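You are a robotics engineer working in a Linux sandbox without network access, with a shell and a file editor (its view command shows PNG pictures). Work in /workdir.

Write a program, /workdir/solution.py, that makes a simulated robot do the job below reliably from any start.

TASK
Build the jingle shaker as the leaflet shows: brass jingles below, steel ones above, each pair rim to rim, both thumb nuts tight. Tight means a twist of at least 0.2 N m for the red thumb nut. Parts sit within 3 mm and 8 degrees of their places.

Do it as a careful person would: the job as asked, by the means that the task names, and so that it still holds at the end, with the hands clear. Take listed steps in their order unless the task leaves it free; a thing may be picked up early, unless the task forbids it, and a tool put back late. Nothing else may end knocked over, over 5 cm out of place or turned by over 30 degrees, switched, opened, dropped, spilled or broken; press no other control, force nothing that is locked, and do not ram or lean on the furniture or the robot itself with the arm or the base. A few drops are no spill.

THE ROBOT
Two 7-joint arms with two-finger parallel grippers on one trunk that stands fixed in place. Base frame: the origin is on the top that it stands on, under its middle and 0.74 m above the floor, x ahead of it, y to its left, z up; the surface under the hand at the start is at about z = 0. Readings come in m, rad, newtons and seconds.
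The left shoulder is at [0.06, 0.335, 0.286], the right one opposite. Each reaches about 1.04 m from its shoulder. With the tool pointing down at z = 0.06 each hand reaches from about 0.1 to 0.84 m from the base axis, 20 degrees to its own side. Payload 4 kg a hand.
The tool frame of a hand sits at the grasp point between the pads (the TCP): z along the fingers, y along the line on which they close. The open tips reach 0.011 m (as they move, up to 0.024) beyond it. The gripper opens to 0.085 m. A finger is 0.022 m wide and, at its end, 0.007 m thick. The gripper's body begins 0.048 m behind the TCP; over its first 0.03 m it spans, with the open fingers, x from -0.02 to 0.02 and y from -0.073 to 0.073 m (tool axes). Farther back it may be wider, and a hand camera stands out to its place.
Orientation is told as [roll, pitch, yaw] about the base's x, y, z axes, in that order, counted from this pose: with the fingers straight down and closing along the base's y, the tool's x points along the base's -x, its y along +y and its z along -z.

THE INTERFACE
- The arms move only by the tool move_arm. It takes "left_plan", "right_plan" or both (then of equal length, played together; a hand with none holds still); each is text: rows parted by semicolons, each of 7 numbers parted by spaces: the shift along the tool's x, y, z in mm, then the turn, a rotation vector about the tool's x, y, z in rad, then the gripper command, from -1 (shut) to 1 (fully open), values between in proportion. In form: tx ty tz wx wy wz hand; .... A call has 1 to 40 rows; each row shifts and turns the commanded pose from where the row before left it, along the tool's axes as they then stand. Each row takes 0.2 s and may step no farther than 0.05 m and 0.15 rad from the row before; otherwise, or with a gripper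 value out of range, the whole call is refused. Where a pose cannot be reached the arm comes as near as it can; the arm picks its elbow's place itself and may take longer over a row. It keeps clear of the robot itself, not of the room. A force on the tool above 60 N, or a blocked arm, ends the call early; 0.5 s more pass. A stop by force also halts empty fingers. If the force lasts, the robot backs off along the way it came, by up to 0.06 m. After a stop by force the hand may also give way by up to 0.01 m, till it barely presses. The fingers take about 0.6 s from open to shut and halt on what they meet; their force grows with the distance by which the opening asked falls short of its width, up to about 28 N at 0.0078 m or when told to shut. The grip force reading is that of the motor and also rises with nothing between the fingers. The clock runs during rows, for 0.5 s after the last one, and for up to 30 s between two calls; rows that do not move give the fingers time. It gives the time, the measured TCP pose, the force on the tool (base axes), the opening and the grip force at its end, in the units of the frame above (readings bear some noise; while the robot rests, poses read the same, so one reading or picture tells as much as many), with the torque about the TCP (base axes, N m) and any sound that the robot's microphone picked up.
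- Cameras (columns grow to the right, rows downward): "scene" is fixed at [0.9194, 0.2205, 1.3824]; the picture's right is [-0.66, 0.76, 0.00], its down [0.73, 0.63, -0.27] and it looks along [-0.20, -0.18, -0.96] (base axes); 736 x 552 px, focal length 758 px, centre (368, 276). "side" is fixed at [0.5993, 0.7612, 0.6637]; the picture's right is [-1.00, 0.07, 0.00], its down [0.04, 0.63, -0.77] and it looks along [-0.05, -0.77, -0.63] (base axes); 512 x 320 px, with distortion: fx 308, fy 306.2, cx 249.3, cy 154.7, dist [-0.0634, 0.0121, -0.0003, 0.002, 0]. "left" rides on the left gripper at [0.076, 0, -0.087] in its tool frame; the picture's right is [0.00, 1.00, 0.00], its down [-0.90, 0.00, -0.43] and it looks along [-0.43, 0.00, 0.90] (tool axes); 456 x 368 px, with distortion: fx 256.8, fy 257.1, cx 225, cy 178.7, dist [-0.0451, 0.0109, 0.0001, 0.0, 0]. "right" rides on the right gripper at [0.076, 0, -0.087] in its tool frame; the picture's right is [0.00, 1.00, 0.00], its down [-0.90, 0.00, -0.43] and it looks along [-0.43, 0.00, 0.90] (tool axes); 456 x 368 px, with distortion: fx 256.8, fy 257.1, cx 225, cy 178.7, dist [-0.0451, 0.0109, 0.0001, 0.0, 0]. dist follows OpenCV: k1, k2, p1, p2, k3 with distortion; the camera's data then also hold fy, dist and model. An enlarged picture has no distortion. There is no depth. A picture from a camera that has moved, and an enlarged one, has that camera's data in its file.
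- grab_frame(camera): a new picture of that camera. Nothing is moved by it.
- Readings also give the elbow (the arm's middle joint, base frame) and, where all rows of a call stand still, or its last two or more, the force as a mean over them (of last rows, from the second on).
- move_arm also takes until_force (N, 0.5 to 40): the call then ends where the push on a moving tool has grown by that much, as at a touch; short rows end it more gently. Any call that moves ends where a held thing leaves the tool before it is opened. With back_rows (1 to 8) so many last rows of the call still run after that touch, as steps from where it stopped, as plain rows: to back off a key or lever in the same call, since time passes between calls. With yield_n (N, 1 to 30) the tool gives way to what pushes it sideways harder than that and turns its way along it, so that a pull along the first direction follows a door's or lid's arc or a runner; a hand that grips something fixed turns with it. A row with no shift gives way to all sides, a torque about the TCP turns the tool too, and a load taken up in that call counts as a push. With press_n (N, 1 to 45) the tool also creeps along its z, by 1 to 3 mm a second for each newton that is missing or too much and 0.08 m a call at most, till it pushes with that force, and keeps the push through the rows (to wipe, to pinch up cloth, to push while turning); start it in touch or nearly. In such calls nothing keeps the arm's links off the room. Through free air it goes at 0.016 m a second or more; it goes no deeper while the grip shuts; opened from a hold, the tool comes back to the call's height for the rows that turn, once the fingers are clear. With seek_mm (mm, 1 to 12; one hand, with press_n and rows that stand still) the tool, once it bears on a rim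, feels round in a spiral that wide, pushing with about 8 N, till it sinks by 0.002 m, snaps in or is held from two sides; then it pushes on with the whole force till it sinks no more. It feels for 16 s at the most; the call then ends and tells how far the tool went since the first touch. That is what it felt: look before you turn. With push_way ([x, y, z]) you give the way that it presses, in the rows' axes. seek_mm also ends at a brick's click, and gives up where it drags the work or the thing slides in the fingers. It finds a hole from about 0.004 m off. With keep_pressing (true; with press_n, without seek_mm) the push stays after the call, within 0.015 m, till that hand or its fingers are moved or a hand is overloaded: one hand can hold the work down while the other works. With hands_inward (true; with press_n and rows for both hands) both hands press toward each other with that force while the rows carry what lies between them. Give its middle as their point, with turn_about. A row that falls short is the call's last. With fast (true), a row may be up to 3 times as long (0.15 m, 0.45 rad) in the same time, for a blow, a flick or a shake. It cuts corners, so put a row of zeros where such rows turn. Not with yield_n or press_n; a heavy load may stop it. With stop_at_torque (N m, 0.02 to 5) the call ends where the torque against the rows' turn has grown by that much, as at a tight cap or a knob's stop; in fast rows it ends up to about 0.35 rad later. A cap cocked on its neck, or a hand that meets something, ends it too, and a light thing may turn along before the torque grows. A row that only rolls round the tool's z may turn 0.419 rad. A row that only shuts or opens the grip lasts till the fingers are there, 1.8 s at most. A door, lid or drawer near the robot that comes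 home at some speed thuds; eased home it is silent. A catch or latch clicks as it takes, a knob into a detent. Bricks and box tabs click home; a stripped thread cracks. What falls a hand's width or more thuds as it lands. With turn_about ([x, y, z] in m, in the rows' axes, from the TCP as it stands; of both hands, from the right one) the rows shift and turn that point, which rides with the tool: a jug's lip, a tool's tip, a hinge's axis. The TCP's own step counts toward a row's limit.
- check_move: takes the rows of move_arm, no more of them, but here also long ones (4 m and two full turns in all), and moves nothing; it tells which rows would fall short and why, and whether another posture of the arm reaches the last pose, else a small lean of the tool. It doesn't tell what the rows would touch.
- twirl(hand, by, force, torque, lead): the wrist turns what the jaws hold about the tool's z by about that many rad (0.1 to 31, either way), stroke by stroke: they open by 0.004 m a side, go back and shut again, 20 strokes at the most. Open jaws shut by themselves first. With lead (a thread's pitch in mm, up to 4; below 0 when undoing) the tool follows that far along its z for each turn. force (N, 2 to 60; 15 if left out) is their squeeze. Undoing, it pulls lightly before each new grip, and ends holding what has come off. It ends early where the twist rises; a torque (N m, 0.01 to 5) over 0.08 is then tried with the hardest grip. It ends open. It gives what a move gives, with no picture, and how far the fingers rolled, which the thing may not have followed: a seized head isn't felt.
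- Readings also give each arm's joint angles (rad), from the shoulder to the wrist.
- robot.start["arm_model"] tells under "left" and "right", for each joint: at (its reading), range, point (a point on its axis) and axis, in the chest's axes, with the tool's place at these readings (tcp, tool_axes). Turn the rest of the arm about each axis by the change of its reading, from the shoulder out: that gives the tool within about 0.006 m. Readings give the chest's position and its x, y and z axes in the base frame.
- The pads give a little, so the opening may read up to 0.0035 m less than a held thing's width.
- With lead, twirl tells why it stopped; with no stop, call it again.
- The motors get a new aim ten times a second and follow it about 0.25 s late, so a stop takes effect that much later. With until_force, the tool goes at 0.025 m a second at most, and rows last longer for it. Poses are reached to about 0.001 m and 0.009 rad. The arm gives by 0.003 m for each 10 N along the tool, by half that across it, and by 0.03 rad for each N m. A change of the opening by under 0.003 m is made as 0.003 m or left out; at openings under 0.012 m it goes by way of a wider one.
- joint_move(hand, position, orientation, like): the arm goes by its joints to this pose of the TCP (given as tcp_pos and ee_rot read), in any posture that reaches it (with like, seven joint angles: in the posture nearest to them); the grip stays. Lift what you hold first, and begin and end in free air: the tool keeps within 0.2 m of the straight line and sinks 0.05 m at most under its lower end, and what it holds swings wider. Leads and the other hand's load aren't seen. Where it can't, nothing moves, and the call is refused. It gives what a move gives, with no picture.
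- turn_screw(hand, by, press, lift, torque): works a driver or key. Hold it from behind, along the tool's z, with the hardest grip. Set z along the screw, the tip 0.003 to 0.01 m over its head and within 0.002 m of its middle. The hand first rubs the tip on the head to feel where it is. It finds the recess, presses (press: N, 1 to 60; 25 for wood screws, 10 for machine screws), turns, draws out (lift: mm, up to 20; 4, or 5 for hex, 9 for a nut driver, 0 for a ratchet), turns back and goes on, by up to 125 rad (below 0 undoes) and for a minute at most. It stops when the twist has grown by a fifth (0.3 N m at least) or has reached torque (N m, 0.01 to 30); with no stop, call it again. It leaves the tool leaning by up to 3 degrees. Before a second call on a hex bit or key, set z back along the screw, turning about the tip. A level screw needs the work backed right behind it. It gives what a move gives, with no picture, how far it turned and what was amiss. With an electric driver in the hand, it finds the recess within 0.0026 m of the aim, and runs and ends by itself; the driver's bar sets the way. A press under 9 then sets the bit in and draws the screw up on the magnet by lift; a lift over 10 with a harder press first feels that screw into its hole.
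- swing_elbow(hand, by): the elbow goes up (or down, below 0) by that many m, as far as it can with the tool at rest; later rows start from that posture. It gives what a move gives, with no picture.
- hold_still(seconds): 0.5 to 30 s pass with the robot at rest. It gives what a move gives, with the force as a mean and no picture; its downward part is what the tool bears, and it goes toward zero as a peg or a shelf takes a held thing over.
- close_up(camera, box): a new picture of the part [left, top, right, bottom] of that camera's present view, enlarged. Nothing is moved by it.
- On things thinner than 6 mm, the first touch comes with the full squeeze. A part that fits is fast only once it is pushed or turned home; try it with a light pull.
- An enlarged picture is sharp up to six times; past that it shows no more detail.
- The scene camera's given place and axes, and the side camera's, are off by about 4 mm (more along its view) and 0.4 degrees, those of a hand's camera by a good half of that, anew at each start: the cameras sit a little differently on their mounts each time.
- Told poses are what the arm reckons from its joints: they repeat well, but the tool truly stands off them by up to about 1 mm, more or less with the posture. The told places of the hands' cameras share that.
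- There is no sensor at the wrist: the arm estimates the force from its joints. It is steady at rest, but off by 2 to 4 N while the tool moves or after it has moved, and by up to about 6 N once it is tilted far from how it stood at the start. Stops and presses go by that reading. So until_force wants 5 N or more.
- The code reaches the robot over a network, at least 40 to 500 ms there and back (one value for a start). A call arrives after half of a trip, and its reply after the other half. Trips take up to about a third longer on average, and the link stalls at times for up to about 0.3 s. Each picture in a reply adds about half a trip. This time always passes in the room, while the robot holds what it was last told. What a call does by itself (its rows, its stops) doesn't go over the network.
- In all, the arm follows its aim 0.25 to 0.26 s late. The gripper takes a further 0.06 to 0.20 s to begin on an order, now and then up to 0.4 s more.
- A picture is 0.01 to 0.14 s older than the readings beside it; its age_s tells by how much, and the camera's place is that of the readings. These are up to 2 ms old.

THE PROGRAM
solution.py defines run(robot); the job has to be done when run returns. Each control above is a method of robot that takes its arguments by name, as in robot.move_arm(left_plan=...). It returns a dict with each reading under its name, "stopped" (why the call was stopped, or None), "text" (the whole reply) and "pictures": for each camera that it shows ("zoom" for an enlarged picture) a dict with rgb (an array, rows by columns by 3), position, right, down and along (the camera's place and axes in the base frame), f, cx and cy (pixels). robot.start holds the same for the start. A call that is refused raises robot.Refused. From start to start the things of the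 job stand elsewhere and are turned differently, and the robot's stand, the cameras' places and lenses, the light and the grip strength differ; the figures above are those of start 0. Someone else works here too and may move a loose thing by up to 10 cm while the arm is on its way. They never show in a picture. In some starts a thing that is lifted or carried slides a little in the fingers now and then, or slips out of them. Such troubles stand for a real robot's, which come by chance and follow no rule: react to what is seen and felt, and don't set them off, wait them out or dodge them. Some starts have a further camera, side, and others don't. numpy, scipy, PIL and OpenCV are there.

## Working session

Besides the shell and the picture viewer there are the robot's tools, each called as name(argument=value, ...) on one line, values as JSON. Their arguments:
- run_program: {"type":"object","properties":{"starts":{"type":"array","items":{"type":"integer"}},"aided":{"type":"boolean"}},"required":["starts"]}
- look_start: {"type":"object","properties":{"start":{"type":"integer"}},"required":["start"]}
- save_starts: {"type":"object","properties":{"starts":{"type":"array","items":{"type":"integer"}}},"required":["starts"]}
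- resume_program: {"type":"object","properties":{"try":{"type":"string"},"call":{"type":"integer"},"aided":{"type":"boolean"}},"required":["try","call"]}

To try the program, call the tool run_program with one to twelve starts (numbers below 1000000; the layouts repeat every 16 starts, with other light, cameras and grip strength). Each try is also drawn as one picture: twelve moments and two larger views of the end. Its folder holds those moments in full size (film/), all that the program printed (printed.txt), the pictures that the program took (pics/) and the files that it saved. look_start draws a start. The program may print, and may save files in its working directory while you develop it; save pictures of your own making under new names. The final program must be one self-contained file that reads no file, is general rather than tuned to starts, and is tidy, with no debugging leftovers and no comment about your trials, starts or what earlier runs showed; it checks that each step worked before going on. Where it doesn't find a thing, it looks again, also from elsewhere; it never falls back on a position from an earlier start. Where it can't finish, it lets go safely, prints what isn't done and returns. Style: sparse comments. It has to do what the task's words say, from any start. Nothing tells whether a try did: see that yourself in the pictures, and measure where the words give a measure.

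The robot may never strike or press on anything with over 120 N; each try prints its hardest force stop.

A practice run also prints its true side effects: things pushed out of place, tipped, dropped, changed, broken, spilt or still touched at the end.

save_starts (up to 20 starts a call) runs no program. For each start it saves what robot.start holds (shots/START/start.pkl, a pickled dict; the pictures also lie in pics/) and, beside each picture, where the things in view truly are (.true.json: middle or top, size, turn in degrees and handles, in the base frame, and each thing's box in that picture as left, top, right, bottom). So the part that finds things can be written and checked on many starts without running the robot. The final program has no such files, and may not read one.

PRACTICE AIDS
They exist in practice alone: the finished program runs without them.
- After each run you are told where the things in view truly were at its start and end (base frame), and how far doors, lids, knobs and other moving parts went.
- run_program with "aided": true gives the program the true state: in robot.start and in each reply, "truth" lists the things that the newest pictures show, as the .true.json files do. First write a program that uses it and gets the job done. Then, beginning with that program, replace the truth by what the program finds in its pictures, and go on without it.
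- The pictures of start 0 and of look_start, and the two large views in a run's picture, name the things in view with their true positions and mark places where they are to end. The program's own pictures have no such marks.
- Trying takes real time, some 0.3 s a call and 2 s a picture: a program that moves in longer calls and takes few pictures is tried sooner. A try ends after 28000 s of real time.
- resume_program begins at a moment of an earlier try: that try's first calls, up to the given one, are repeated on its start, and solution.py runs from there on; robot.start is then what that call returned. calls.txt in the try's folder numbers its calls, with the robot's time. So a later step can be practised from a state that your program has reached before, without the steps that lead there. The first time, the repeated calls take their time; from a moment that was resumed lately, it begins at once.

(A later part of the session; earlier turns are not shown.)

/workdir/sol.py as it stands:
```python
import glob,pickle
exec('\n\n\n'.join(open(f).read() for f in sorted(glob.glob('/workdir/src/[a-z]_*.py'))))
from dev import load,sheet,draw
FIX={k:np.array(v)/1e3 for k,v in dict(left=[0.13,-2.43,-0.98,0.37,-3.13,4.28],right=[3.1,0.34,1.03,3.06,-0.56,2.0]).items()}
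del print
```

```bash
cd /workdir && cat src/a_base.py src/d_arm.py src/g_plan.py
```

```text
"""Builds the jingle shaker: finds each part by camera, threads it on its post and tightens the nuts."""

import contextlib
import copy
import functools
import itertools
from dataclasses import dataclass

import cv2
import numpy as np
from scipy import ndimage
from scipy.spatial.distance import cdist
from scipy.spatial.transform import Rotation

EYE3 = np.eye(3)
X, Y, UP = EYE3
FLAT = np.array([1.0, 1.0, 0.0])
DOWN = np.diag([-1.0, 1.0, -1.0])


class Setback(Exception):
    """A step did not work and may be tried again."""


class NoWay(Setback):
    """An arm cannot get to a place, and has not set out."""


def unit(v):
    v = np.asarray(v, float)
    return v / (np.linalg.norm(v, axis=-1, keepdims=True) + 1e-12)


def size(v):
    return float(np.linalg.norm(v))


def dot(a, b):
    return (a * b).sum(-1)


def over(value, limit, scale):
    """A penalty that grows as a value passes its limit."""
    return (np.maximum(value - limit, 0) / scale) ** 2


def turn(v):
    return Rotation.from_rotvec(v).as_matrix()


def rotvec(R):
    return Rotation.from_matrix(R).as_rotvec()


def swing(a, b):
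    """The shortest rotation vector that takes direction a to b."""
    axis = np.cross(a, b)
    return unit(axis) * np.arctan2(size(axis), a @ b)


def heading(a):
    return np.array([np.cos(a), np.sin(a), 0.0])


def bearing(v):
    return float(np.arctan2(v[1], v[0]))


def wrap(a):
    return (a + np.pi) % (2 * np.pi) - np.pi


def tool(yaw, pitch=0.0):
    """A hand's axes; a positive pitch raises its camera."""
    return turn(UP * yaw) @ turn(Y * pitch) @ DOWN


def yaw_and_lean(R):
    lean = swing(-UP, R[:, 2])
    return bearing(-turn(-lean) @ R[:, 0]), lean


def tip_reach(width):
    """How far the fingertips stand beyond the TCP."""
    return float(np.sqrt(0.0572 ** 2 - (width / 2 - 0.0053) ** 2) - 0.033)
class Arm:
    UPPER, FORE, WRIST = 0.4208, 0.3143, 0.3095

    def __init__(self, robot, name):
        self.robot, self.name = robot, name
        self.side = 1.0 if name == "left" else -1.0
        self.shoulder = np.array([0.06, 0.335 * self.side, 0.286])
        self.mount, self.lens, self.held, self.hazards = np.zeros(6), None, None, np.zeros((0, 3))
        self.read(robot.start)
        self.opening = self.width
        self.rebase()

    def read(self, reply):
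        self.p = np.array(reply[self.name + "_tcp_pos"], float)
        self.R = Rotation.from_euler("xyz", reply[self.name + "_ee_rot"]).as_matrix() @ DOWN
        self.force = np.array(reply[self.name + "_contact_force"], float)
        self.torque = np.array(reply[self.name + "_wrist_torque"], float)
        self.joints = np.array(reply[self.name + "_joint angles"], float)
        self.elbow = np.array(reply[self.name + "_elbow"], float)
        self.width = float(reply[self.name + "_width"])
        self.squeeze = float(reply[self.name + "_grip_force"])
        self.stopped = reply.get("stopped")

    def rebase(self):
        """The robot's commanded pose is never told, so it is tracked here from the last known one."""
        self.aim_p, self.aim_R, self.samples = self.p.copy(), self.R.copy(), 1

    def posture(self, p, R):
        """For poses with the elbow upright: the wrist's distance, the elbow, and the last three joints' turn."""
        reach = p - self.WRIST * R[..., 2] - self.shoulder
        d = np.linalg.norm(reach, axis=-1, keepdims=True)
        hinge = unit(np.cross(UP, reach))
        along = (self.UPPER ** 2 - self.FORE ** 2 + d * d) / (2 * d)
        elbow = (along * reach + np.sqrt(np.maximum(self.UPPER ** 2 - along ** 2, 0)) * np.cross(reach, hinge)) / d
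        forearm = unit(reach - elbow)
        axis = np.cross(forearm, R[..., 2])
        twist = np.arctan2(dot(forearm, np.cross(hinge, axis)), dot(hinge, axis))
        bend = np.arccos(np.clip(dot(forearm, R[..., 2]), -1, 1))
        roll = np.arctan2(dot(R[..., 2], np.cross(axis, R[..., 1])), -dot(axis, R[..., 1]))
        return d[..., 0], self.shoulder + elbow, twist, bend, roll

    def roll(self, p, R):
        return float(self.posture(p, R)[4])

    def strain(self, p, R):
        """How awkward poses are for the arm, and how near they bring its links to a hazard."""
        d, elbow, twist, bend, roll = self.posture(p, R)
        t = np.linspace(0, 1, 12).reshape(-1, *[1] * elbow.ndim)
        links = np.concatenate([elbow + t * (end - elbow) for end in (self.shoulder, p - self.WRIST * R[..., 2])])
        gap = cdist(links.reshape(-1, 3), self.hazards).min(1, initial=1.0).reshape(links.shape[:-1]).min(0) - 0.048
        lean = dot(elbow - self.shoulder, unit((p - self.WRIST * R[..., 2] - self.shoulder) * FLAT)) / self.UPPER
        return (over(-gap, -0.04, 0.01) + over(-gap, -0.015, 0.001) + over(d, 0.67, 0.03) + over(d, 0.715, 0.003)
                + over(-d, -0.36, 0.06) + over(-d, -0.27, 0.005) + over(-lean, -0.16, 0.07)
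                + over(np.abs(roll), 1.2, 0.6) + over(np.abs(roll), 2.1, 0.1) + over(np.abs(twist), 1.3, 0.25)
                + over(bend, 1.85, 0.05) + over(-bend, -0.4, 0.1))

    def spheres(self, p=None, R=None, slack=0.0):
        """Spheres round the arm as it stands, or as it would stand at a pose, with some slack for the elbow."""
        p, R, elbow = (self.p, self.R, self.elbow) if p is None else (p, R, self.posture(p, R)[1])
        joints = [self.shoulder * FLAT, self.shoulder, elbow, p - self.WRIST * R[:, 2], p - 0.03 * R[:, 2]]
        links = np.vstack([line(a, b, 10)[0] for a, b in zip(joints, joints[1:])])
        camera = p + np.array([[0.08, 0, -0.105], [0.05, 0, -0.165]]) @ R.T
        return np.vstack([balls(links, 0.055), balls(camera, 0.045), balls([elbow], 0.055 + slack)])

    def clearance(self):
        """The gap from the arm's links, as they stand, to the hazards and to the unknown room at the robot's side."""
        gap = cdist(self.spheres()[10:30, :3], self.hazards).min(initial=1.0) - 0.048
        return min(gap, 0.48 - self.side * self.elbow[1])

    def outline(self):
        """Clouds of points whose hulls cover the arm, for the picture of another camera."""
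        cube = lattice(-np.ones(3), np.ones(3))
        return self.fingers(0.008, None) + [ball[:3] + 0.9 * ball[3] * cube for ball in self.spheres()[:36]]

    def fingers(self, margin=0.0004, boxes=9):
        return [self.p + lattice(lo - margin, hi + margin, (3, 3, 3)) @ self.R.T
                for lo, hi in hand_boxes(self.width)[:boxes]]

    def load(self, margin=0.002):
        return [self.held.carried(self.p, self.R).hull(margin)] if self.held else []

    def sees(self, places, R, points):
        """From which of these places the hand's camera would see all the points, past its fingers and load."""
        lens, p, S = self.lens
        view = lens.without([p + (cloud - self.p) @ self.R @ S.T for cloud in self.fingers() + self.load()])
        return view.shows(view.px(p + (points - places[:, None]) @ R @ S.T)).all(1)

    def photo(self, point=None, radius=0.0):
        """A picture from the hand, enlarged to a radius round a point if one is given."""
        if point is None or self.lens is None:
            reply = self.robot.grab_frame(camera=self.name)
            view = View(reply["pictures"][self.name], self.mount)
            self.lens = view, self.p.copy(), self.R.copy()
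        if point is not None:
            lens, p, R = self.lens
            lens.remount(self.mount)
            there, full = p + R @ ((point - self.p) @ self.R), np.array([lens.w, lens.h])
            half = full / 2 * np.clip(2 * radius * lens.scale(there) / lens.h, 1 / 6, 1)
            middle = np.clip(lens.px(there), half, full - half)
            box = [int(round(v)) for v in np.r_[middle - half, middle + half]]
            view = View(self.robot.close_up(camera=self.name, box=box)["pictures"]["zoom"], self.mount)
        LOG.view(self, view)  # dev
        return view.without(self.fingers())

    def path(self, start, end, step, angle=0.14):
        """Poses from start to end, rolling the way that keeps the last joint off its ends."""
        (p0, R0), (p1, R1) = start, end
        (yaw0, lean0), (yaw1, lean1) = yaw_and_lean(R0), yaw_and_lean(R1)
        roll0, joint = self.roll(p0, R0), -self.side * self.joints[6]
        if size(p0 - self.aim_p) < 1e-9 and abs(roll0) > 2.0:
            roll0 = joint + wrap(roll0 - joint)
        sweep = wrap(yaw1 - yaw0)
        if size(p1 - p0) > 0.02 or abs(sweep) > 0.3:
            sweep += 2 * np.pi * round((self.roll(p1, R1) - roll0 - sweep) / (2 * np.pi))
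        n = int(max(1, np.ceil(size(p1 - p0) / step), np.ceil((abs(sweep) + size(lean1 - lean0)) / angle)))
        return [(p0 + t * (p1 - p0), turn(lean0 + t * (lean1 - lean0)) @ tool(yaw0 + t * sweep))
                for t in np.arange(1, n + 1) / n]

    def rolled(self, by, step=0.41):
        """Poses that wait for the fingers and then roll the hand about its own axis."""
        return [(self.aim_p, self.aim_R @ turn(UP * a)) for a in np.linspace(0, by, int(abs(by) / step) + 2)]

    def rows(self, poses):
        p0, R0, out = self.aim_p, self.aim_R, []
        grip = np.clip(self.opening / 0.0425 - 1, -1, 1)
        for p, R in poses:
            out.append("%.3f %.3f %.3f %.6f %.6f %.6f %.4f" % (*(1000 * R0.T @ (p - p0)), *rotvec(R0.T @ R), grip))
            p0, R0 = p, R
        return {self.name + "_plan": ";".join(out)}

    def play(self, poses, touch=False, **options):
        """Runs the poses as rows; without `touch`, anything that stops the arm is a setback."""
        for k in range(0, len(poses), 40):
            reply, before = self.robot.move_arm(**self.rows(poses[k:k + 40]), **options), self.aim_p
            self.read(reply)
            self.aim_p, self.aim_R = poses[k:k + 40][-1]
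            miss, twist = self.p - self.aim_p, rotvec(self.R @ self.aim_R.T)
            astray = size(miss) > (0.015 if touch else 0.006) or size(twist) > 0.05
            LOG.move(self, reply, miss, twist)  # dev
            if self.stopped or astray or "commanded pose" in reply["text"] or "out of reach" in reply["text"]:
                self.rebase()
                if touch and self.stopped and "left the tool" not in self.stopped:
                    return
                raise Setback(self.stopped or "the %s arm did not get where it was sent" % self.name)
            if self.held and self.width < grip_width(self.held) - 0.005:
                raise Setback("the %s slipped out" % self.held.kind)
            if not touch and size(self.aim_p - before) > 0.001:
                self.samples += 1
                self.aim_p = self.aim_p + max(0.25, 1 / self.samples) * miss
                self.aim_R = turn(max(0.15, 1 / self.samples) * twist) @ self.aim_R

    def go(self, p, R=None, step=0.04, rest=0, **options):
        end = np.array(p, float), self.aim_R if R is None else R
        self.play(self.path((self.aim_p, self.aim_R), end, step) + [end] * rest, **options)

    def glide(self, poses):
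        """Goes a long way in stretches, keeping the elbow upright."""
        for stretch in np.array_split(np.arange(len(poses)), (len(poses) + 6) // 7):
            self.play([poses[k] for k in stretch])
            self.raise_elbow()

    def settle(self, p, R, step=0.02):
        for _ in range(3):
            self.go(p, R, step, rest=1)
            if size((self.p - p) * [1, 1, 0.4]) < 0.0007:
                return

    def jaws(self, opening):
        self.opening = opening
        self.play([(self.aim_p, self.aim_R)] * 3, touch=True)

    def raise_elbow(self):
        """Brings an elbow that has drifted aside back upright, where the planning expects it."""
        if size(self.elbow - self.posture(self.p, self.R)[1]) > 0.07:
            with contextlib.suppress(self.robot.Refused):
                LOG.say("  elbow", size(self.elbow - self.posture(self.p, self.R)[1]), self.p)  # dev
                self.read(self.robot.swing_elbow(hand=self.name, by=0.2))
                LOG.say("  elbow", size(self.elbow - self.posture(self.p, self.R)[1]), self.p)  # dev

    def unwind(self):
        """Goes by the joints to a plain posture, high over the table."""
        with contextlib.suppress(self.robot.Refused):
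            self.read(self.robot.joint_move(hand=self.name, position=[0.47, 0.32 * self.side, 0.41],
                                            orientation=[0.0, 0.0, 3.1], like=[0.0, 0.25, 0.0, 1.4, 0.0, 1.5, 0.0]))
            self.rebase()
SAFE = 0.117
HOPELESS = 40.0
PINCH = (0.3, 0.38)
CAMERA = np.array([0.075, 0.0, -0.087])


def crowding(p, R, boxes, obstacles, margin=0.004):
    """A penalty for hand poses that come within a margin of obstacle spheres."""
    lo, hi = p.min(0) - 0.42, p.max(0) + 0.42
    obstacles = obstacles[((obstacles[:, :3] > lo) & (obstacles[:, :3] < hi)).all(1)].astype(np.float32)
    local = (obstacles[None, :, :3] - p[:, None].astype(np.float32)) @ R.astype(np.float32)
    gap = np.full(local.shape[:2], 1.0, np.float32)
    for lo, hi in boxes.astype(np.float32):
        out = np.abs(local - (lo + hi) / 2) - (hi - lo) / 2
        x, y, z = np.moveaxis(out, -1, 0)
        outside = np.sqrt(np.maximum(x, 0) ** 2 + np.maximum(y, 0) ** 2 + np.maximum(z, 0) ** 2)
        gap = np.minimum(gap, outside + np.minimum(np.maximum(np.maximum(x, y), z), 0))
    return 4 * over(obstacles[:, 3] - gap, -margin, margin).max(1, initial=0.0)


def gap_between(a, b):
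    return float((np.linalg.norm(a[:, None, :3] - b[:, :3], axis=-1) - a[:, 3:] - b[:, 3]).min())


def lowest(R, boxes):
    """How far the lowest corner of the boxes lies under the TCP."""
    return -(np.vstack([lattice(lo, hi) for lo, hi in boxes]) @ R[..., 2, :].T).min(0)


def envelope(width, held=None):
    """Boxes round the hand and what it holds."""
    if held is None:
        return hand_boxes(width)
    pieces = [held.hull()[k:k + 16] for k in (0, 12, 20, 32)] if held.kind == "rail" else [held.hull()]
    return np.vstack([hand_boxes(width), [[piece.min(0), piece.max(0)] for piece in pieces]])


def grip_width(part):
    return 2 * part.shape.half[1]


def holding(part, pitch, offset=0.0):
    """The part in tool axes when it is gripped with the hand pitched against it."""
    R, pad = tool(0.0, pitch).T, min(part.shape.grip, 0.006)
    if lies_flat(part):
        return part.placed(np.array([-0.0105 * np.sign(pitch), 0.0, tip_reach(0.045) - 0.0006]), R)
    depth = part.shape.grip - pad + 0.004 * (abs(pitch) > (0.4 if part.kind == "spacer" else 2.0))
    return part.placed((tip_reach(grip_width(part)) - pad) * UP + R @ [offset, 0.0, depth], R)


def alike(part):
    """Poses in which a part would look and lie the same."""
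    if part.kind == "rail":
        return [part, part.placed(R=part.R @ turn(np.pi * UP))]
    ends = [part]
    if part.kind == "spacer" and part.tilt > 1.0:
        ends.append(part.placed(part.world(-0.026 * UP), part.R @ turn(np.pi * X)))
    poses = []
    for end in ends:
        axis = end.R[:, 2]
        y = unit(np.cross(UP, axis)) if end.tilt > 0.1 else unit(np.cross(axis, end.R[:, 0]))
        R = np.column_stack([np.cross(y, axis), y, axis])
        poses += [end.placed(R=R @ turn(UP * a)) for a in np.arange(24) * np.pi / 12]
    return poses


def other_way_up(part):
    """A cup is a dome seen from below."""
    if part.kind == "nut":
        return part
    return Body("cup" if part.kind == "dome" else "dome", part.world(-0.0006 * UP), part.R @ turn(np.pi * X), part.colour)


def hand_pose(part, hold):
    R = part.R @ hold.R.T
    return part.p - R @ hold.p, R


def floor_under(part):
    return max([0.0] + [z for z in (TRAY_TOP, part.perch) if z < part.hull()[:, 2].min() + 0.0035])


def lies_flat(part):
    """Whether this is a dome whose rim is so low that only the pads' corners can catch it."""
    return part.kind == "dome" and part.tilt < 0.08 and part.p[2] - floor_under(part) < 0.003


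def likeness(p, R, q, S):
    """How nearly hand poses put the fingers where another pose does."""
    return np.exp(-dot(p - q, p - q) / 0.02 ** 2 - (1 - np.abs(R[..., 1] @ S[:, 1])) / 0.15 - (1 - R[..., 2] @ S[:, 2]) / 0.04)


def rank(arm, poses, hold, opening, obstacles, floor, taking=False, steady=0.1, shunned=()):
    """Cost and hand pose for the best of a part's poses; the hand is raised to keep its fingers off the floor."""
    p, R = (np.array(each) for each in zip(*(hand_pose(pose, hold) for pose in poses)))
    boxes = hand_boxes(opening)
    lift = np.maximum(floor + 0.0015 + lowest(R, hand_boxes(grip_width(hold))[:8]) - p[:, 2], 0)
    p = p + lift[:, None] * UP
    above = p + UP * np.maximum(SAFE + lowest(R, envelope(opening, hold)) - p[:, 2], 0.02)[:, None]
    cost = (np.maximum(arm.strain(p, R), arm.strain(above, R))
            + crowding(p + (0.001 if taking else 0.004) * UP, R, boxes, obstacles)
            + taking * (over(lift, 0, 0.003) + over(lift, hold.shape.grip - 0.0018, 0.0006))
            + over(lowest(R, boxes[8:]) - p[:, 2], -0.02, 0.003)
            + over(np.abs(R[:, 2, 1]), 0.05, 0.3) + 0.1 * np.abs(arm.posture(p, R)[4])
            + 4 * sum(likeness(p, R, *pose) for pose in shunned))
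    k = np.argmin(cost + steady * Rotation.from_matrix(R @ arm.aim_R.T).magnitude())
    return float(cost[k]), p[k], R[k]


def vantage(arm, target, distance, obstacles, roll=None):
    """A pose from which the hand's camera sees a target a little aslant: at a given roll, or else past the obstacles."""
    poses, cost = [], []
    for yaw, pitch, aside in itertools.product(np.arange(16) * np.pi / 8, (0.0, 0.15, 0.4, -0.2), (0.0, 0.3)):
        R = tool(yaw, pitch)
        p = target - R @ (CAMERA + distance * np.array([-np.sin(0.445 - aside), 0.0, np.cos(0.445 - aside)]))
        poses.append((np.r_[p[:2], max(p[2], SAFE + 0.03)], R))
        cost.append(2 * abs(pitch) + aside + over(-abs(0.445 - aside - pitch), -0.25, 0.1))
    p, R = (np.array(each) for each in zip(*poses))
    rolls = arm.posture(p, R)[4]
    cost = np.array(cost) + arm.strain(p, R) + crowding(p, R, envelope(arm.opening, arm.held), obstacles, 0.02)
    sight = target + np.linspace(0.15, 0.8, 10)[:, None, None] * (p + R @ CAMERA - target)
    gap = (cdist(sight.reshape(-1, 3), obstacles[:, :3]) - obstacles[:, 3]).min(1).reshape(10, -1).min(0)
    cost += 0.3 * np.abs(rolls) + over(-gap, -0.012, 0.007) if roll is None else 4 * (rolls - roll) ** 2
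    return float(cost.min()), *poses[cost.argmin()]
```

```bash
cd /workdir && cat lg.sh; cat exp_drop.py; grep -n -E "DROP|Setback|SEAT|stopped|force" runs/031_start8/log.txt | head -80; cat runs/031_start8/printed.txt | tail -30
```

```text
#!/bin/bash
# lg.sh RUN START from to
sed -n "$3,$4p" /workdir/runs/$(printf %03d $1)_start$2/log.txt | sed -E -e 's/\] \[[-0-9 ]*\] F/] F/' -e 's/ Tz [-0-9.]* / /' -e 's/  +/ /g' -e 's/\[ /[/g' | cut -c1-${5:-190}
_old_build=Job.build
def _build(self):
    seed=int(abs(sum(self.robot.start['left_tcp_pos'])+3*sum(self.robot.start['right_tcp_pos']))*1e4)+SEED
    rng=np.random.default_rng(seed); old=Job.thread; done=set()
    def thread(self,arm,seat,nudge):
        n=len(self.stack)
        if n not in done:
            done.add(n)
            if rng.random()<{'rail':1.0,'nut':0.5}.get(seat.kind,0.15):
                _,p,R=self.berth(arm,self.goal(seat),arm.held,steady=5.0)
                top=np.r_[p[:2],arm.aim_p[2]]; u=rng.random()
                q=arm.aim_p+(top-arm.aim_p)*min(0.3+1.3*u,1)
                if u>0.54: q=q+np.r_[rng.normal(0,0.0015,2),-0.008*rng.random()]
                arm.go(q,R,0.02)
                print('NOTE DROP',seat.kind,np.round((arm.held.carried(arm.p,arm.R).p-self.goal(seat).p)@self.frame.R*1000,1))
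                held,arm.held=arm.held,None
                arm.jaws(arm.width+0.008); arm.go(arm.aim_p+0.02*UP); arm.jaws(0.0); arm.held=held
                raise Setback('dropped on purpose')
        return old(self,arm,seat,nudge)
    Job.thread=thread; Job.tighten=lambda *a:None
    _old_build(self)
Job.build=_build
SEED=0
85:=== SEAT 0 brass cup [-0.056   0.      0.0234] t 110.4
121:=== SEAT 1 brass cup [0.     0.     0.0234] t 157.6
150:NOTE DROP cup [-17.3  -4.6  99.4]
154:Setback: dropped on purpose
191:    l 254.7 [ 0.4646 -0.0187  0.0492] e [ 0.4 -1.4  7.6] [ 2 -6  0] F [0.4 0.2 4.4] Tz 0.13 w 0.0101 7.0 q [ 0.7  0.8 -0.   1.6  0.   0.7 -0.2] ed 7 gap 59 stopped in row 1 (left hand): the force on the tool passed its limit at 60 N (the readings 
192:Setback: the fingers did not close on the dome
221:Setback: the fingers did not close on the dome
250:Setback: the fingers did not close on the dome
320:Setback: the cup is not in its place
373:Setback: the cup is not in its place
423:=== SEAT 2 brass cup [0.056  0.     0.0234] t 612.2
513:=== SEAT 3 brass dome [-0.056  0.     0.024] t 772.7
537:Setback: the fingers did not close on the dome
576:=== SEAT 4 brass dome [0.    0.    0.024] t 872.1
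607:=== SEAT 5 brass dome [0.056 0.    0.024] t 910.7
631:Setback: the fingers met something beside the dome
665:Setback: no brass dome is to be found
694:Setback: no brass dome is to be found
723:Setback: no brass dome is to be found
752:Setback: no brass dome is to be found
781:Setback: no brass dome is to be found
810:Setback: no brass dome is to be found
839:Setback: no brass dome is to be found
861:    l 1596.2 [ 0.4512 -0.0521  0.0461] e [ 0.1 -0.1  9.6] [ 3 -9  5] F [-0.9  1.2  0.8] Tz 0.11 w 0.0566 0.7 q [ 1.   0.8  0.4  1.7 -0.4  0.6  0. ] ed 62 gap 58 stopped in row 7 (left hand): the force on the tool changed by as much as was asked; the c 
862:Setback: the fingers met something beside the dome
Setback: dropped on purpose
Setback: the fingers did not close on the dome
Setback: the fingers did not close on the dome
Setback: the fingers did not close on the dome
Setback: the cup is not in its place
Setback: the cup is not in its place
Setback: the fingers did not close on the dome
Setback: the fingers met something beside the dome
Setback: no brass dome is to be found
Setback: no brass dome is to be found
Setback: no brass dome is to be found
Setback: no brass dome is to be found
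Setback: no brass dome is to be found
Setback: no brass dome is to be found
Setback: no brass dome is to be found
Setback: the fingers met something beside the dome
Not done. Parts not put on: brass dome, black spacer, black spacer, yellow rail, steel cup, steel cup, steel cup, steel dome, steel dome, steel dome, black spacer, black spacer, green rail, red nut, red nut. Nuts not tight: 2.
```

```bash
cd /workdir && cat src/z_log.py; ls runs/031_start8 runs/031_start8/film
```

```text
import pickle, time as _time
np.set_printoptions(suppress=True, linewidth=220, precision=4)
import builtins
_out=open('log.txt','w')
def print(*a):
    builtins.print(*a,file=_out,flush=True)
    if str(a[0]).startswith(('Setback','The shaker','Not done')): builtins.print(*a)
class _Log:
    def __init__(s): s.n=0; s.f=None; s.calls=0; s.t=0
    def move(s,a,reply,miss,twist):
        s.t=reply['t']; s.calls+=1
        extra={k:v for k,v in reply.items() if not(k.startswith(('left','right','chest','stopped','stops so')) or k in('t','text','truth','pictures'))}
        print('   ',a.name[0],reply['t'],a.p,'e',np.round(miss*1000,1),np.round(twist*1000).astype(int),'F',a.force,'Tz',a.torque[2],'w',a.width,a.squeeze,'q',np.round(a.joints,1),'ed %.0f gap %.0f'%(1000*size(a.elbow-a.posture(a.p,a.R)[1]),1000*(gap_between(a.spheres()[10:30],balls(a.hazards,0))+0.008 if len(a.hazards) else 1)),(a.stopped or '')[:90],extra or '')
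    def say(s,*a): print(*[np.round(x,4) if isinstance(x,(float,np.floating,np.ndarray)) else x for x in a])
    def pic(s,**d):
        if s.f is None: s.f=open('log.pkl','wb')
        pickle.dump(d,s.f); s.f.flush(); print('  pic',s.n,d.get('tag','')); s.n+=1
LOG=_Log()
def _view(s,arm,view):
    s.v=view; view.n=s.n
    d=dict(position=view.told_p,right=view.told_R[:,0],down=view.told_R[:,1],along=view.told_R[:,2],f=view.f[0],fy=view.f[1],cx=view.c[0]+.5,cy=view.c[1]+.5,dist=view.dist,jpg=cv2.imencode('.jpg',view.rgb.astype(np.uint8),[1,96,cv2.IMWRITE_JPEG_SAMPLING_FACTOR,cv2.IMWRITE_JPEG_SAMPLING_FACTOR_444])[1],mount=view.mount,n=s.n)
    if arm: d.update(hand=arm.name,tcp=arm.p,R=arm.R,w=arm.width)
    if s.f is None: s.f=open('log.pkl','wb')
    pickle.dump(d,s.f); s.f.flush(); s.n+=1
def _fit(s,tag,b,view,ref):
    print('  FIT',tag,'#%s'%(view.n if view else '-'),b.kind,b.colour,'score %.2f'%b.score,np.round(b.p*1000,1),'d',np.round((b.middle-ref.middle)*1000,1),'tilt %.1f'%np.degrees(b.tilt),'yaw %.2f'%np.degrees(bearing(b.R[:,0])) if b.kind in('rail','frame') else '')
    if view:
        pickle.dump(dict(fit=tag,n=view.n,kind=b.kind,colour=b.colour,p=b.p,R=b.R,score=b.score,ref_p=ref.p,ref_R=ref.R,ref_kind=ref.kind,stack=[(x.kind,x.p) for x in b.stack]),s.f); s.f.flush()
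_Log.view=_view; _Log.fit=_fit
def _state(s,J):
    d=dict(t=s.t,mounts=[a.mount for a in J.arms],frame=(J.frame.p,J.frame.R),n=len(J.stack),scene=J.scene_mount,rests=J.rests,leaflet=J.leaflet)
    pickle.dump(d,open('state_%02d_%d.pkl'%(len(J.stack),s.t),'wb'))
_Log.state=_state
runs/031_start8:
calls.txt
film
film.png
log.pkl
log.txt
pics
printed.txt
solution.py
state_00_110.pkl
state_01_157.pkl
state_02_612.pkl
state_03_772.pkl
state_04_872.pkl
state_05_910.pkl

runs/031_start8/film:
00_0s.png
01_98s.png
02_226s.png
03_399s.png
04_618s.png
05_916s.png
06_1065s.png
07_1158s.png
08_1300s.png
09_1380s.png
10_1471s.png
11_1606s.png
```

```bash
cd /workdir && ./lg.sh 31 8 150 255 220; cat /tmp/m.py
```

```text
NOTE DROP cup [-17.3 -4.6 99.4]
 r 190.7 [0.4745 -0.0162 0.1389] e [-0. -0.2 -0.3] F [-1.7 0.7 -2.2] w 0.0515 0.2 q [0.7 0.7 0.1 1.5 -0.1 1. -0.6] ed 6 gap 93 
 r 191.7 [0.4743 -0.0161 0.1589] e [-0.2 -0.1 -0.3] F [0.4 0.9 0.2] w 0.0515 0.1 q [0.7 0.6 0.1 1.5 -0.1 1. -0.6] ed 6 gap 94 
 r 193.4 [0.4744 -0.0163 0.159 ] e [-0.1 -0.3 -0.1] F [0.5 1. 0.2] w 0.0 21.6 q [0.7 0.6 0.1 1.5 -0.1 1. -0.6] ed 6 gap 94 
Setback: dropped on purpose
 r 197.5 [0.4744 -0.0163 0.1589] e [-0.1 -0.3 -0.2] F [0.4 1. 0.3] w 0.0082 0.0 q [0.7 0.6 0.1 1.5 -0.1 1. -0.6] ed 6 gap 94 
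 travel right [0.47 -0.42 0.39] cost 0.0 1
 r 200.2 [0.4724 -0.2362 0.2844] e [0.4 0.2 -0.7] F [-0.3 1.3 1.3] w 0.0082 0.0 q [0.3 0.3 0.1 1.6 -0. 1.3 -0.3] ed 11 gap 108 
 r 202.2 [0.47 -0.4199 0.3894] e [0. 0.1 -0.6] F [-2.6 1.5 3.2] w 0.0082 0.0 q [-0. 0.3 0.3 1.3 -0.1 1.6 0.1] ed 20 gap 111 
survey False (0.9885045289993286, array([0.49 , -0.015, 0. ]), -0.25818530717958615) True
loose yellow 1.00 (0.510 0.337); green 0.98 (0.505 0.405); brass 0.78 (0.705 -0.350); brass 0.74 (0.630 -0.353); brass 0.81 (0.626 -0.201); brass 0.78 (0.629 -0.277); brass 0.51 (0.468 -0.020); steel 0.85 (0.548 -0.205);
 travel right [0.4998 -0.0081 0.147 ] cost 0.0 1
 r 214.5 [0.4861 -0.1945 0.2562] e [-0.2 0.8 -1.2] F [-0.2 -0.9 1.4] w 0.0566 0.1 q [0.3 0.4 0. 1.6 -0. 1.2 0. ] ed 1 gap 108 
 r 217.3 [0.5003 -0.0094 0.1473] e [0.5 -1.3 0.3] F [-2.4 1.9 1.9] w 0.0566 0.0 q [0.6 0.7 -0.1 1.4 0. 1.1 0.1] ed 14 gap 94 
 r 218.5 [0.4996 -0.008 0.1473] e [-0.2 0.1 0.3] F [-1. 0.7 2.7] w 0.0566 0.0 q [0.6 0.7 -0.1 1.4 0. 1.1 0.1] ed 14 gap 94 
 FIT sight_frame #53 frame None score 0.81 [492. -15.9 -0. ] d [0. 0.1 -0. ] tilt 0.0 yaw -15.27
 FIT seat #54 cup brass score 0.15 [495.3 -14.1 25.1] d [3.2 1.9 1.7] tilt 3.4 
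 travel right [0.492 -0.0048 0.147 ] cost 0.0 1
 r 221.5 [0.4917 -0.0049 0.1472] e [-0.3 -0.1 0.2] F [0.7 0.5 1.9] w 0.0566 0.0 q [0.5 0.7 -0.3 1.4 0.2 1.1 0.8] ed 46 gap 97 
 r 222.7 [0.4917 -0.0048 0.1472] e [-0.3 -0. 0.2] F [0.7 0.5 2. ] w 0.0566 0.1 q [0.5 0.7 -0.3 1.4 0.2 1.1 0.8] ed 46 gap 97 
 FIT sight_frame #55 frame None score 0.85 [492.1 -15.9 -0. ] d [0.1 -0.1 -0. ] tilt 0.0 yaw -15.30
 FIT seat #56 dome brass score 0.17 [492.1 -12.5 23.9] d [0.1 3.5 5.3] tilt 2.9 
 travel right [0.53 -0.0124 0.147 ] cost 0.0 1
 r 225.8 [0.5298 -0.013 0.1472] e [-0.2 -0.6 0.2] F [-1. 0.9 -0.2] w 0.0566 0.0 q [0.6 0.7 -0.1 1.3 0.1 1.1 0.2] ed 15 gap 93 
 r 226.9 [0.5297 -0.013 0.1473] e [-0.3 -0.6 0.3] F [-0.8 1.3 -1.1] w 0.0566 0.1 q [0.6 0.7 -0.1 1.3 0.1 1.1 0.2] ed 15 gap 93 
 FIT inspect #57 dome brass score 0.19 [523. -23.2 50.5] d [3.1 -1.2 31.3] tilt 44.9 
 travel right [0.476 0.0023 0.147 ] cost 0.0 1
 r 232.3 [0.4756 0.0013 0.147 ] e [-0.4 -1. -0. ] F [0.1 1.6 0.6] w 0.0566 0.0 q [0.6 0.7 -0.1 1.4 0.1 1. 0.1] ed 15 gap 94 
 r 233.5 [0.4757 0.0013 0.1467] e [-0.3 -1. -0.3] F [0. 1.5 0.6] w 0.0566 0.1 q [0.6 0.7 -0.1 1.4 0.1 1. 0.1] ed 16 gap 94 
 FIT inspect #58 dome brass score 0.79 [466.2 -16.4 23.4] d [1.3 -8. 4.8] tilt 7.1 
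 travel right [0.47 -0.42 0.39] cost 0.0 1
 r 236.9 [0.473 -0.2269 0.2791] e [0.3 1.1 -0.4] F [-1.5 2. 1.5] w 0.0566 0.1 q [0.3 0.3 0.1 1.6 -0. 1.3 0. ] ed 5 gap 109 
 r 239.6 [0.4695 -0.4193 0.3901] e [-0.5 0.7 0.1] F [0.7 1.9 0.7] w 0.0566 0.0 q [-0. 0.3 0.3 1.3 -0.1 1.6 0.1] ed 19 gap 111 
 travel left [0.4657 -0.0161 0.0816] cost 0.0 1
 l 242.5 [0.4678 0.1663 0.2417] e [0.3 0.6 -0.6] F [-0.3 -0.6 -0.6] w 0.0566 0.0 q [0.4 0.4 0.1 1.6 -0. 1.1 -0.1] ed 5 gap 83 
 l 244.4 [0.4653 -0.0158 0.137 ] e [-0.4 0.3 0.3] F [-1. 0.9 -0.5] w 0.0566 0.0 q [0.7 0.7 -0. 1.5 0. 1. -0.2] ed 10 gap 67 
 l 248.3 [0.4649 -0.0162 0.0808] e [-0.8 -0.1 -0.8] F [0.7 0.8 -0.1] w 0.0566 0.0 q [0.7 0.7 -0. 1.5 0. 0.8 -0.2] ed 11 gap 62 
 l 249.5 [0.465 -0.0162 0.0818] e [-0.7 -0.1 0.2] F [1. 0. -0.5] w 0.0566 0.0 q [0.7 0.7 -0. 1.5 0. 0.8 -0.2] ed 10 gap 62 
 FIT before pick #59 dome brass score 0.76 [464.8 -17.6 22.7] d [-1.4 -1.2 -0.7] tilt 6.8 
 l 251.1 [0.4631 -0.017 0.0707] e [-1.1 0.3 -0.9] F [0.1 0.3 0.7] w 0.0566 0.0 q [0.7 0.8 -0. 1.6 0. 0.8 -0.2] ed 8 gap 61 
 l 253.2 [0.4633 -0.0171 0.0416] e [-0.9 0.2 -0. ] F [0.3 1.3 -0.1] w 0.0566 0.0 q [0.7 0.8 -0. 1.6 0. 0.7 -0.2] ed 7 gap 58 
 l 254.7 [0.4646 -0.0187 0.0492] e [0.4 -1.4 7.6] F [0.4 0.2 4.4] w 0.0101 7.0 q [0.7 0.8 -0. 1.6 0. 0.7 -0.2] ed 7 gap 59 stopped in row 1 (left hand): the force on the tool passed its limit at 60 N (the readings 
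Setback: the fingers did not close on the dome
 l 257.7 [0.4643 -0.018 0.0492] e [-0.3 0.7 0. ] F [-0.4 0.5 -0.7] w 0.0082 0.0 q [0.7 0.8 -0. 1.6 0. 0.7 -0.2] ed 7 gap 59 
 l 260.1 [0.4638 -0.0171 0.1378] e [-0.8 1.6 -3.9] F [-1.1 1.2 -1.4] w 0.0082 0.0 q [0.7 0.7 -0. 1.5 0. 1. -0.2] ed 7 gap 67 
 travel left [0.47 0.42 0.39] cost 0.0 1
 l 263.5 [0.4667 0.2024 0.2649] e [-0.4 1.4 -1. ] F [1.1 1.4 0.3] w 0.0082 0.0 q [0.4 0.3 0.1 1.6 -0. 1.2 -0.1] ed 6 gap 84 
 l 265.8 [0.4694 0.4196 0.3889] e [-0.6 -0.4 -1.1] F [-0.8 0.9 -0.8] w 0.0082 0.0 q [-0. 0.3 0.3 1.3 -0.1 1.6 0.1] ed 21 gap 86 
survey False (0.9868475794792175, array([0.49 , -0.015, 0. ]), -0.25818530717958615) True
loose yellow 1.00 (0.510 0.337); green 0.98 (0.505 0.405); brass 0.78 (0.705 -0.350); brass 0.74 (0.630 -0.353); brass 0.81 (0.626 -0.201); brass 0.78 (0.629 -0.277); brass 0.55 (0.470 -0.023); steel 0.85 (0.548 -0.205);
 travel right [0.53 -0.0124 0.147 ] cost 0.0 1
 r 278.3 [0.5018 -0.1978 0.2569] e [-0.9 -0.2 -0.6] F [-1.7 0.2 0.7] w 0.0566 0.1 q [0.3 0.4 0. 1.5 -0. 1.2 0.1] ed 2 gap 108 
 r 280.4 [0.5298 -0.0126 0.1464] e [-0.2 -0.2 -0.6] F [0.6 0.7 0.3] w 0.0566 0.2 q [0.5 0.8 -0.1 1.3 0.1 1.1 0.2] ed 18 gap 93 
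 r 281.6 [0.53 -0.013 0.1467] e [-0. -0.6 -0.3] F [0.6 0.7 0.3] w 0.0566 0.1 q [0.5 0.7 -0.1 1.3 0.1 1.1 0.2] ed 18 gap 93 
 FIT inspect #61 dome brass score 0.21 [527.6 -22.9 57.3] d [8.1 -1.1 38. ] tilt 46.8 
 travel right [0.476 0.0023 0.147 ] cost 0.0 1
 r 286.6 [0.4756 0.0015 0.1469] e [-0.4 -0.8 -0.1] F [0.6 2.5 1.1] w 0.0566 0.1 q [0.6 0.7 -0.1 1.4 0.1 1. 0.1] ed 19 gap 95 
 r 287.8 [0.4758 0.0015 0.1466] e [-0.2 -0.8 -0.4] F [0.6 2.5 1.3] w 0.0566 0.1 q [0.6 0.7 -0.1 1.4 0.1 1. 0.1] ed 19 gap 95 
 FIT inspect #62 dome brass score 0.74 [469.3 -19.3 23.1] d [4.4 -11. 4.5] tilt 8.4 
 travel right [0.47 -0.42 0.39] cost 0.0 1
 r 290.6 [0.4717 -0.2283 0.2794] e [-1. -0.3 -0.1] F [-1.3 1.3 1.2] w 0.0566 0.1 q [0.3 0.3 0.1 1.6 -0. 1.3 0. ] ed 3 gap 109 
 r 292.6 [0.4692 -0.4201 0.3902] e [-0.8 -0.1 0.2] F [-0.9 1.4 0.3] w 0.0566 0.0 q [-0. 0.3 0.3 1.3 -0.1 1.6 0.1] ed 18 gap 111 
 travel left [0.4688 -0.0199 0.0825] cost 0.0 1
 l 295.6 [0.4699 0.1645 0.2435] e [0.7 1.1 -1.6] F [1.2 2. -2.3] w 0.0566 0.1 q [0.5 0.4 0.1 1.6 -0. 1.2 -0.3] ed 8 gap 82 
 l 297.5 [0.4692 -0.0196 0.1399] e [0.4 0.3 -1.9] F [0.1 1.2 -1.5] w 0.0566 0.1 q [0.7 0.7 0. 1.4 0. 1. -0.4] ed 3 gap 65 
 l 300.7 [0.4692 -0.0185 0.0816] e [0.4 1.4 -0.9] F [1.3 0.3 0.5] w 0.0566 0.0 q [0.7 0.8 0. 1.5 0. 0.9 -0.5] ed 3 gap 60 
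 l 301.8 [0.4691 -0.0184 0.0816] e [0.3 1.5 -0.9] F [1.2 0.6 0.4] w 0.0566 0.0 q [0.7 0.8 0. 1.5 0. 0.9 -0.5] ed 3 gap 60 
 FIT before pick #63 dome brass score 0.78 [467.6 -20.3 22.4] d [-1.6 -1. -0.7] tilt 8.8 
 l 303.4 [0.4675 -0.0202 0.0713] e [0.3 0.7 -1.2] F [0. -1. -0.5] w 0.0566 0.2 q [0.7 0.8 0. 1.5 0. 0.9 -0.5] ed 3 gap 59 
 l 306.4 [0.4671 -0.0213 0.0425] e [-0.1 -0.4 -0. ] F [-0.3 0.2 -2. ] w 0.0566 0.1 q [0.7 0.8 0. 1.5 0. 0.8 -0.5] ed 3 gap 55 
 l 308.8 [0.4686 -0.0238 0.0484] e [1.4 -2.9 5.9] F [1.5 0.2 8.9] w 0.0 19.9 q [0.7 0.8 0. 1.5 0. 0.8 -0.5] ed 2 gap 56 
Setback: the fingers did not close on the dome
 l 312.0 [0.4686 -0.0237 0.0488] e [1.4 -2.8 6.3] F [1.3 1.6 -0.7] w 0.0082 0.1 q [0.7 0.8 0. 1.5 0. 0.8 -0.5] ed 2 gap 56 
 l 314.5 [0.4663 -0.0213 0.1414] e [-0.9 -0.4 -0.4] F [0.3 -0.3 -0.6] w 0.0082 0.1 q [0.7 0.7 0. 1.4 0. 1. -0.5] ed 3 gap 65 
 travel left [0.47 0.42 0.39] cost 0.0 1
 l 318.7 [0.4686 0.2353 0.2864] e [-0.2 -1. -0.2] F [0.1 1.7 -1.1] w 0.0082 0.0 q [0.3 0.3 0.1 1.6 -0. 1.3 -0.2] ed 9 gap 84 
 l 320.6 [0.47 0.4195 0.3908] e [0. -0.5 0.8] F [-0.8 -0.1 -2. ] w 0.0082 0.1 q [-0. 0.3 0.3 1.3 -0.1 1.6 0.1] ed 20 gap 86 
survey False (0.98211669921875, array([0.49 , -0.015, 0. ]), -0.25818530717958615) True
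loose yellow 1.00 (0.510 0.337); green 0.98 (0.505 0.405); brass 0.78 (0.705 -0.350); brass 0.74 (0.630 -0.353); brass 0.81 (0.626 -0.201); brass 0.78 (0.629 -0.277); brass 0.63 (0.473 -0.028); steel 0.85 (0.548 -0.205);
 travel right [0.53 -0.0124 0.147 ] cost 0.0 1
 r 334.0 [0.5032 -0.1985 0.2586] e [0.6 -0.8 1.1] F [-0.5 0.6 0. ] w 0.0566 0.0 q [0.3 0.4 0. 1.5 -0. 1.2 0.1] ed 1 gap 108 
 r 336.0 [0.5304 -0.0127 0.147 ] e [0.4 -0.3 -0. ] F [0. 0.9 0.2] w 0.0566 0.0 q [0.5 0.8 -0.1 1.3 0.1 1.1 0.1] ed 20 gap 93 
 r 337.9 [0.5302 -0.0123 0.1463] e [0.2 0.1 -0.7] F [0.5 0.4 0.5] w 0.0566 0.0 q [0.5 0.8 -0.1 1.3 0.1 1.1 0.1] ed 20 gap 93 
 FIT inspect #65 dome brass score 0.20 [524.1 -28.2 44.7] d [4.7 -6.4 25.3] tilt 48.7 
 travel right [0.476 0.0023 0.147 ] cost 0.0 1
 r 342.9 [0.4764 0.0029 0.1468] e [0.4 0.6 -0.2] F [-0.7 2.1 -1. ] w 0.0566 0.0 q [0.6 0.7 -0.1 1.4 0.1 1. 0. ] ed 20 gap 95 
 r 344.0 [0.476 0.0025 0.1466] e [0. 0.2 -0.4] F [0.4 3.2 0.9] w 0.0566 0.0 q [0.6 0.7 -0.1 1.4 0.1 1. 0. ] ed 21 gap 95 
 FIT inspect #66 dome brass score 0.72 [470.6 -22.4 23.7] d [5.7 -14. 5.1] tilt 8.0 
 travel right [0.47 -0.42 0.39] cost 0.0 1
 r 347.4 [0.4723 -0.2279 0.2792] e [-0.4 0.1 -0.3] F [-0.3 3.1 1.2] w 0.0566 0.0 q [0.3 0.3 0. 1.6 -0. 1.3 0. ] ed 1 gap 109 
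 r 349.4 [0.4689 -0.4198 0.3892] e [-1.1 0.2 -0.8] F [-1. 2.7 0.7] w 0.0566 0.0 q [-0. 0.2 0.2 1.3 -0.1 1.6 0.1] ed 17 gap 112 
 travel left [0.4714 -0.0213 0.0837] cost 0.0 1
 l 352.3 [0.4705 0.1639 0.2465] e [-0.3 1.4 0.9] F [1.2 0.3 -1.3] w 0.0566 0.0 q [0.3 0.4 -0. 1.6 -0. 1.2 0.2] ed 5 gap 82 
 l 354.2 [0.471 -0.0216 0.1422] e [-0.4 -0.3 -0.2] F [1.2 0.8 -0.5] w 0.0566 0.0 q [0.6 0.7 -0.2 1.4 0. 1. 0.4] ed 29 gap 67 
 l 358.1 [0.4715 -0.021 0.0833] e [0.1 0.3 -0.4] F [0.3 -0.3 0.4] w 0.0566 0.1 q [0.6 0.8 -0.2 1.5 0. 0.9 0.4] ed 31 gap 62 
 l 359.2 [0.471 -0.021 0.0837] e [-0.4 0.3 0. ] F [-0.5 0.6 0.8] w 0.0566 0.1 q [0.6 0.8 -0.2 1.5 0. 0.9 0.4] ed 30 gap 62 
 FIT before pick #67 dome brass score 0.85 [468.6 -23.7 22.6] d [-2. -1.3 -1.1] tilt 8.4 
 l 361.0 [0.469 -0.0229 0.0724] e [0.2 0.2 -0.1] F [0.3 1.3 -1.5] w 0.0566 0.1 q [0.7 0.8 -0.1 1.5 0. 0.9 0.2] ed 15 gap 60 
 l 363.2 [0.4694 -0.022 0.0427] e [0.6 1.1 0.2] F [3.3 2. 1.5] w 0.0566 0.1 q [0.7 0.8 -0.1 1.5 0. 0.8 0.2] ed 16 gap 57 
 l 365.1 [0.4689 -0.0231 0.0441] e [0.1 -0. 1.6] F [1.6 1. 3.1] w 0.0 21.7 q [0.7 0.8 -0.1 1.5 0. 0.8 0.2] ed 15 gap 58 
Setback: the fingers did not close on the dome
 l 368.1 [0.4701 -0.0235 0.0446] e [1.3 -0.4 2.1] F [2.3 1. 3. ] w 0.0074 0.1 q [0.7 0.8 -0.1 1.5 0. 0.8 0.2] ed 15 gap 58 
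 l 370.7 [0.4688 -0.0231 0.1424] e [-0. -0. 0.6] F [-1.1 1.2 -3.1] w 0.0082 0.1 q [0.6 0.7 -0.1 1.4 0. 1. 0.2] ed 14 gap 66 
 travel left [0.47 0.42 0.39] cost 0.0 1
 l 374.8 [0.4697 0.235 0.2858] e [0.2 -0.4 -0.8] F [-0.8 0.9 0.1] w 0.0082 0.0 q [0.3 0.3 0.2 1.6 -0.1 1.3 0.1] ed 12 gap 84 
 l 377.6 [0.4699 0.4207 0.3899] e [-0.1 0.7 -0.1] F [0.9 -0.7 -0.9] w 0.0082 0.0 q [0. 0.3 0.3 1.3 -0.1 1.6 0.1] ed 25 gap 86 
import sys; sys.path.insert(0,'/workdir')
from ov import *
ims=[];lab=[]
for key,n in eval(sys.argv[1]):
    log=load(key); v=getview(log,n); f=getfits(log,n); ims.append(overlay(v,f,456/v.w)); lab.append('%s #%d'%(key,n))
sheet(ims,cols=4,labels=lab,scale=0.8)
```

```bash
cd /workdir && python ov.py 31.8 "[58,59,62,63,66,67]" 3 1.0; cp /tmp/a.png /tmp/b.png; grep -n -E "DROP|Setback|FIT (inspect|before)" runs/031_start9/log.txt | cut -c1-150 | head -70
```

```text
90:  FIT inspect #38 dome brass score 0.78 [ 563.8 -260.8   20.2] d [-3.7  4.2  2.3] tilt 0.2 
94:  FIT inspect #39 cup brass score 0.87 [ 639.2 -265.    27.1] d [1.7 2.6 4.4] tilt 0.7 
100:  FIT before pick #40 cup brass score 0.84 [ 638.9 -264.9   27.2] d [-0.3  0.1  0. ] tilt 1.0 
126:  FIT inspect #46 dome brass score 0.79 [ 559.8 -336.6   20.1] d [-0.2  3.4  2.2] tilt 0.2 
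130:  FIT inspect #47 cup brass score 0.86 [ 634.8 -340.9   26.9] d [-0.2  4.1  4.2] tilt 0.8 
136:  FIT before pick #48 cup brass score 0.81 [ 634.6 -340.7   26.9] d [-0.3  0.2  0. ] tilt 0.9 
150:NOTE DROP cup [14.1 -7.4 99. ]
154:Setback: dropped on purpose
175:  FIT inspect #57 dome brass score 0.80 [470.1 -24.5  19.9] d [-0.8 11.2  1.3] tilt 0.3 
185:  FIT before pick #58 dome brass score 0.85 [470.2 -24.2  18.9] d [ 0.1  0.3 -1. ] tilt 1.2 
189:Setback: the left arm did not get where it was sent
201:  FIT inspect #60 dome brass score 0.81 [469.3 -24.1  19.5] d [-1.6 11.5  0.9] tilt 0.1 
206:  FIT before pick #61 dome brass score 0.77 [469.  -24.2  19.4] d [-0.2 -0.1 -0. ] tilt 0.7 
226:Setback: the fingers slid over the dome
237:  FIT inspect #63 dome brass score 0.81 [467.9 -24.9  19.3] d [-2.9 10.8  0.7] tilt 0.1 
247:  FIT before pick #64 dome brass score 0.82 [468.  -24.7  19.3] d [ 0.1  0.2 -0. ] tilt 0.6 
251:Setback: the left arm did not get where it was sent
263:  FIT inspect #66 dome brass score 0.82 [464.8 -25.8  20.4] d [-6.1  9.9  1.8] tilt 0.7 
272:  FIT before pick #67 dome brass score 0.79 [465.2 -26.   19.7] d [ 0.5 -0.1 -0.7] tilt 0.1 
294:Setback: the fingers slid over the dome
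305:  FIT inspect #69 cup brass score 0.53 [469.4 -16.1  28.7] d [-2.6 18.5  5.8] tilt 35.4 
309:  FIT inspect #70 dome brass score 0.36 [531.4  17.4  31.5] d [15.5 23.1 11.5] tilt 70.9 
313:  FIT inspect #71 dome brass score 0.26 [438.9 -50.6  36.8] d [16.8 15.  16.8] tilt 69.8 
321:  FIT inspect #72 cup brass score 0.29 [561.3  10.2  60.2] d [ -4.2 -12.7  38.4] tilt 66.2 
328:  FIT inspect #73 dome brass score 0.79 [ 555.5 -412.5   20.2] d [0.5 2.5 2.3] tilt 0.2 
332:  FIT inspect #74 cup brass score 0.86 [ 630.5 -416.5   27. ] d [0.5 6.  4.3] tilt 0.9 
338:  FIT before pick #75 cup brass score 0.81 [ 630.5 -416.6   27. ] d [-0.  -0.1  0.1] tilt 0.9 
368:  FIT inspect #82 dome brass score 0.65 [467.2 -18.4  19.4] d [-2.8  1.6  1.5] tilt 0.2 
374:  FIT before pick #83 dome brass score 0.72 [ 555.2 -412.4   19.9] d [-0.3  0.1 -0.4] tilt 0.2 
429:  FIT inspect #90 dome brass score 0.55 [467.4 -18.   19.7] d [0.3 0.3 0.3] tilt 0.4 
434:  FIT inspect #91 dome brass score 0.79 [ 563.8 -260.4   20.2] d [0.1 0.4 0. ] tilt 0.2 
440:  FIT before pick #92 dome brass score 0.74 [ 563.6 -260.6   19.8] d [-0.2 -0.2 -0.4] tilt 0.1 
466:  FIT inspect #98 dome brass score 0.78 [ 559.7 -336.5   20.1] d [-0.1  0.1 -0. ] tilt 0.2 
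472:  FIT before pick #99 dome brass score 0.74 [ 559.6 -336.6   19.8] d [-0.2 -0.1 -0.3] tilt 0.1 
523:Setback: no brass dome is to be found
552:Setback: no brass dome is to be found
581:Setback: no brass dome is to be found
610:Setback: no brass dome is to be found
639:Setback: no brass dome is to be found
670:Setback: no brass dome is to be found
699:Setback: no brass dome is to be found
728:Setback: no brass dome is to be found
757:Setback: no brass dome is to be found
```

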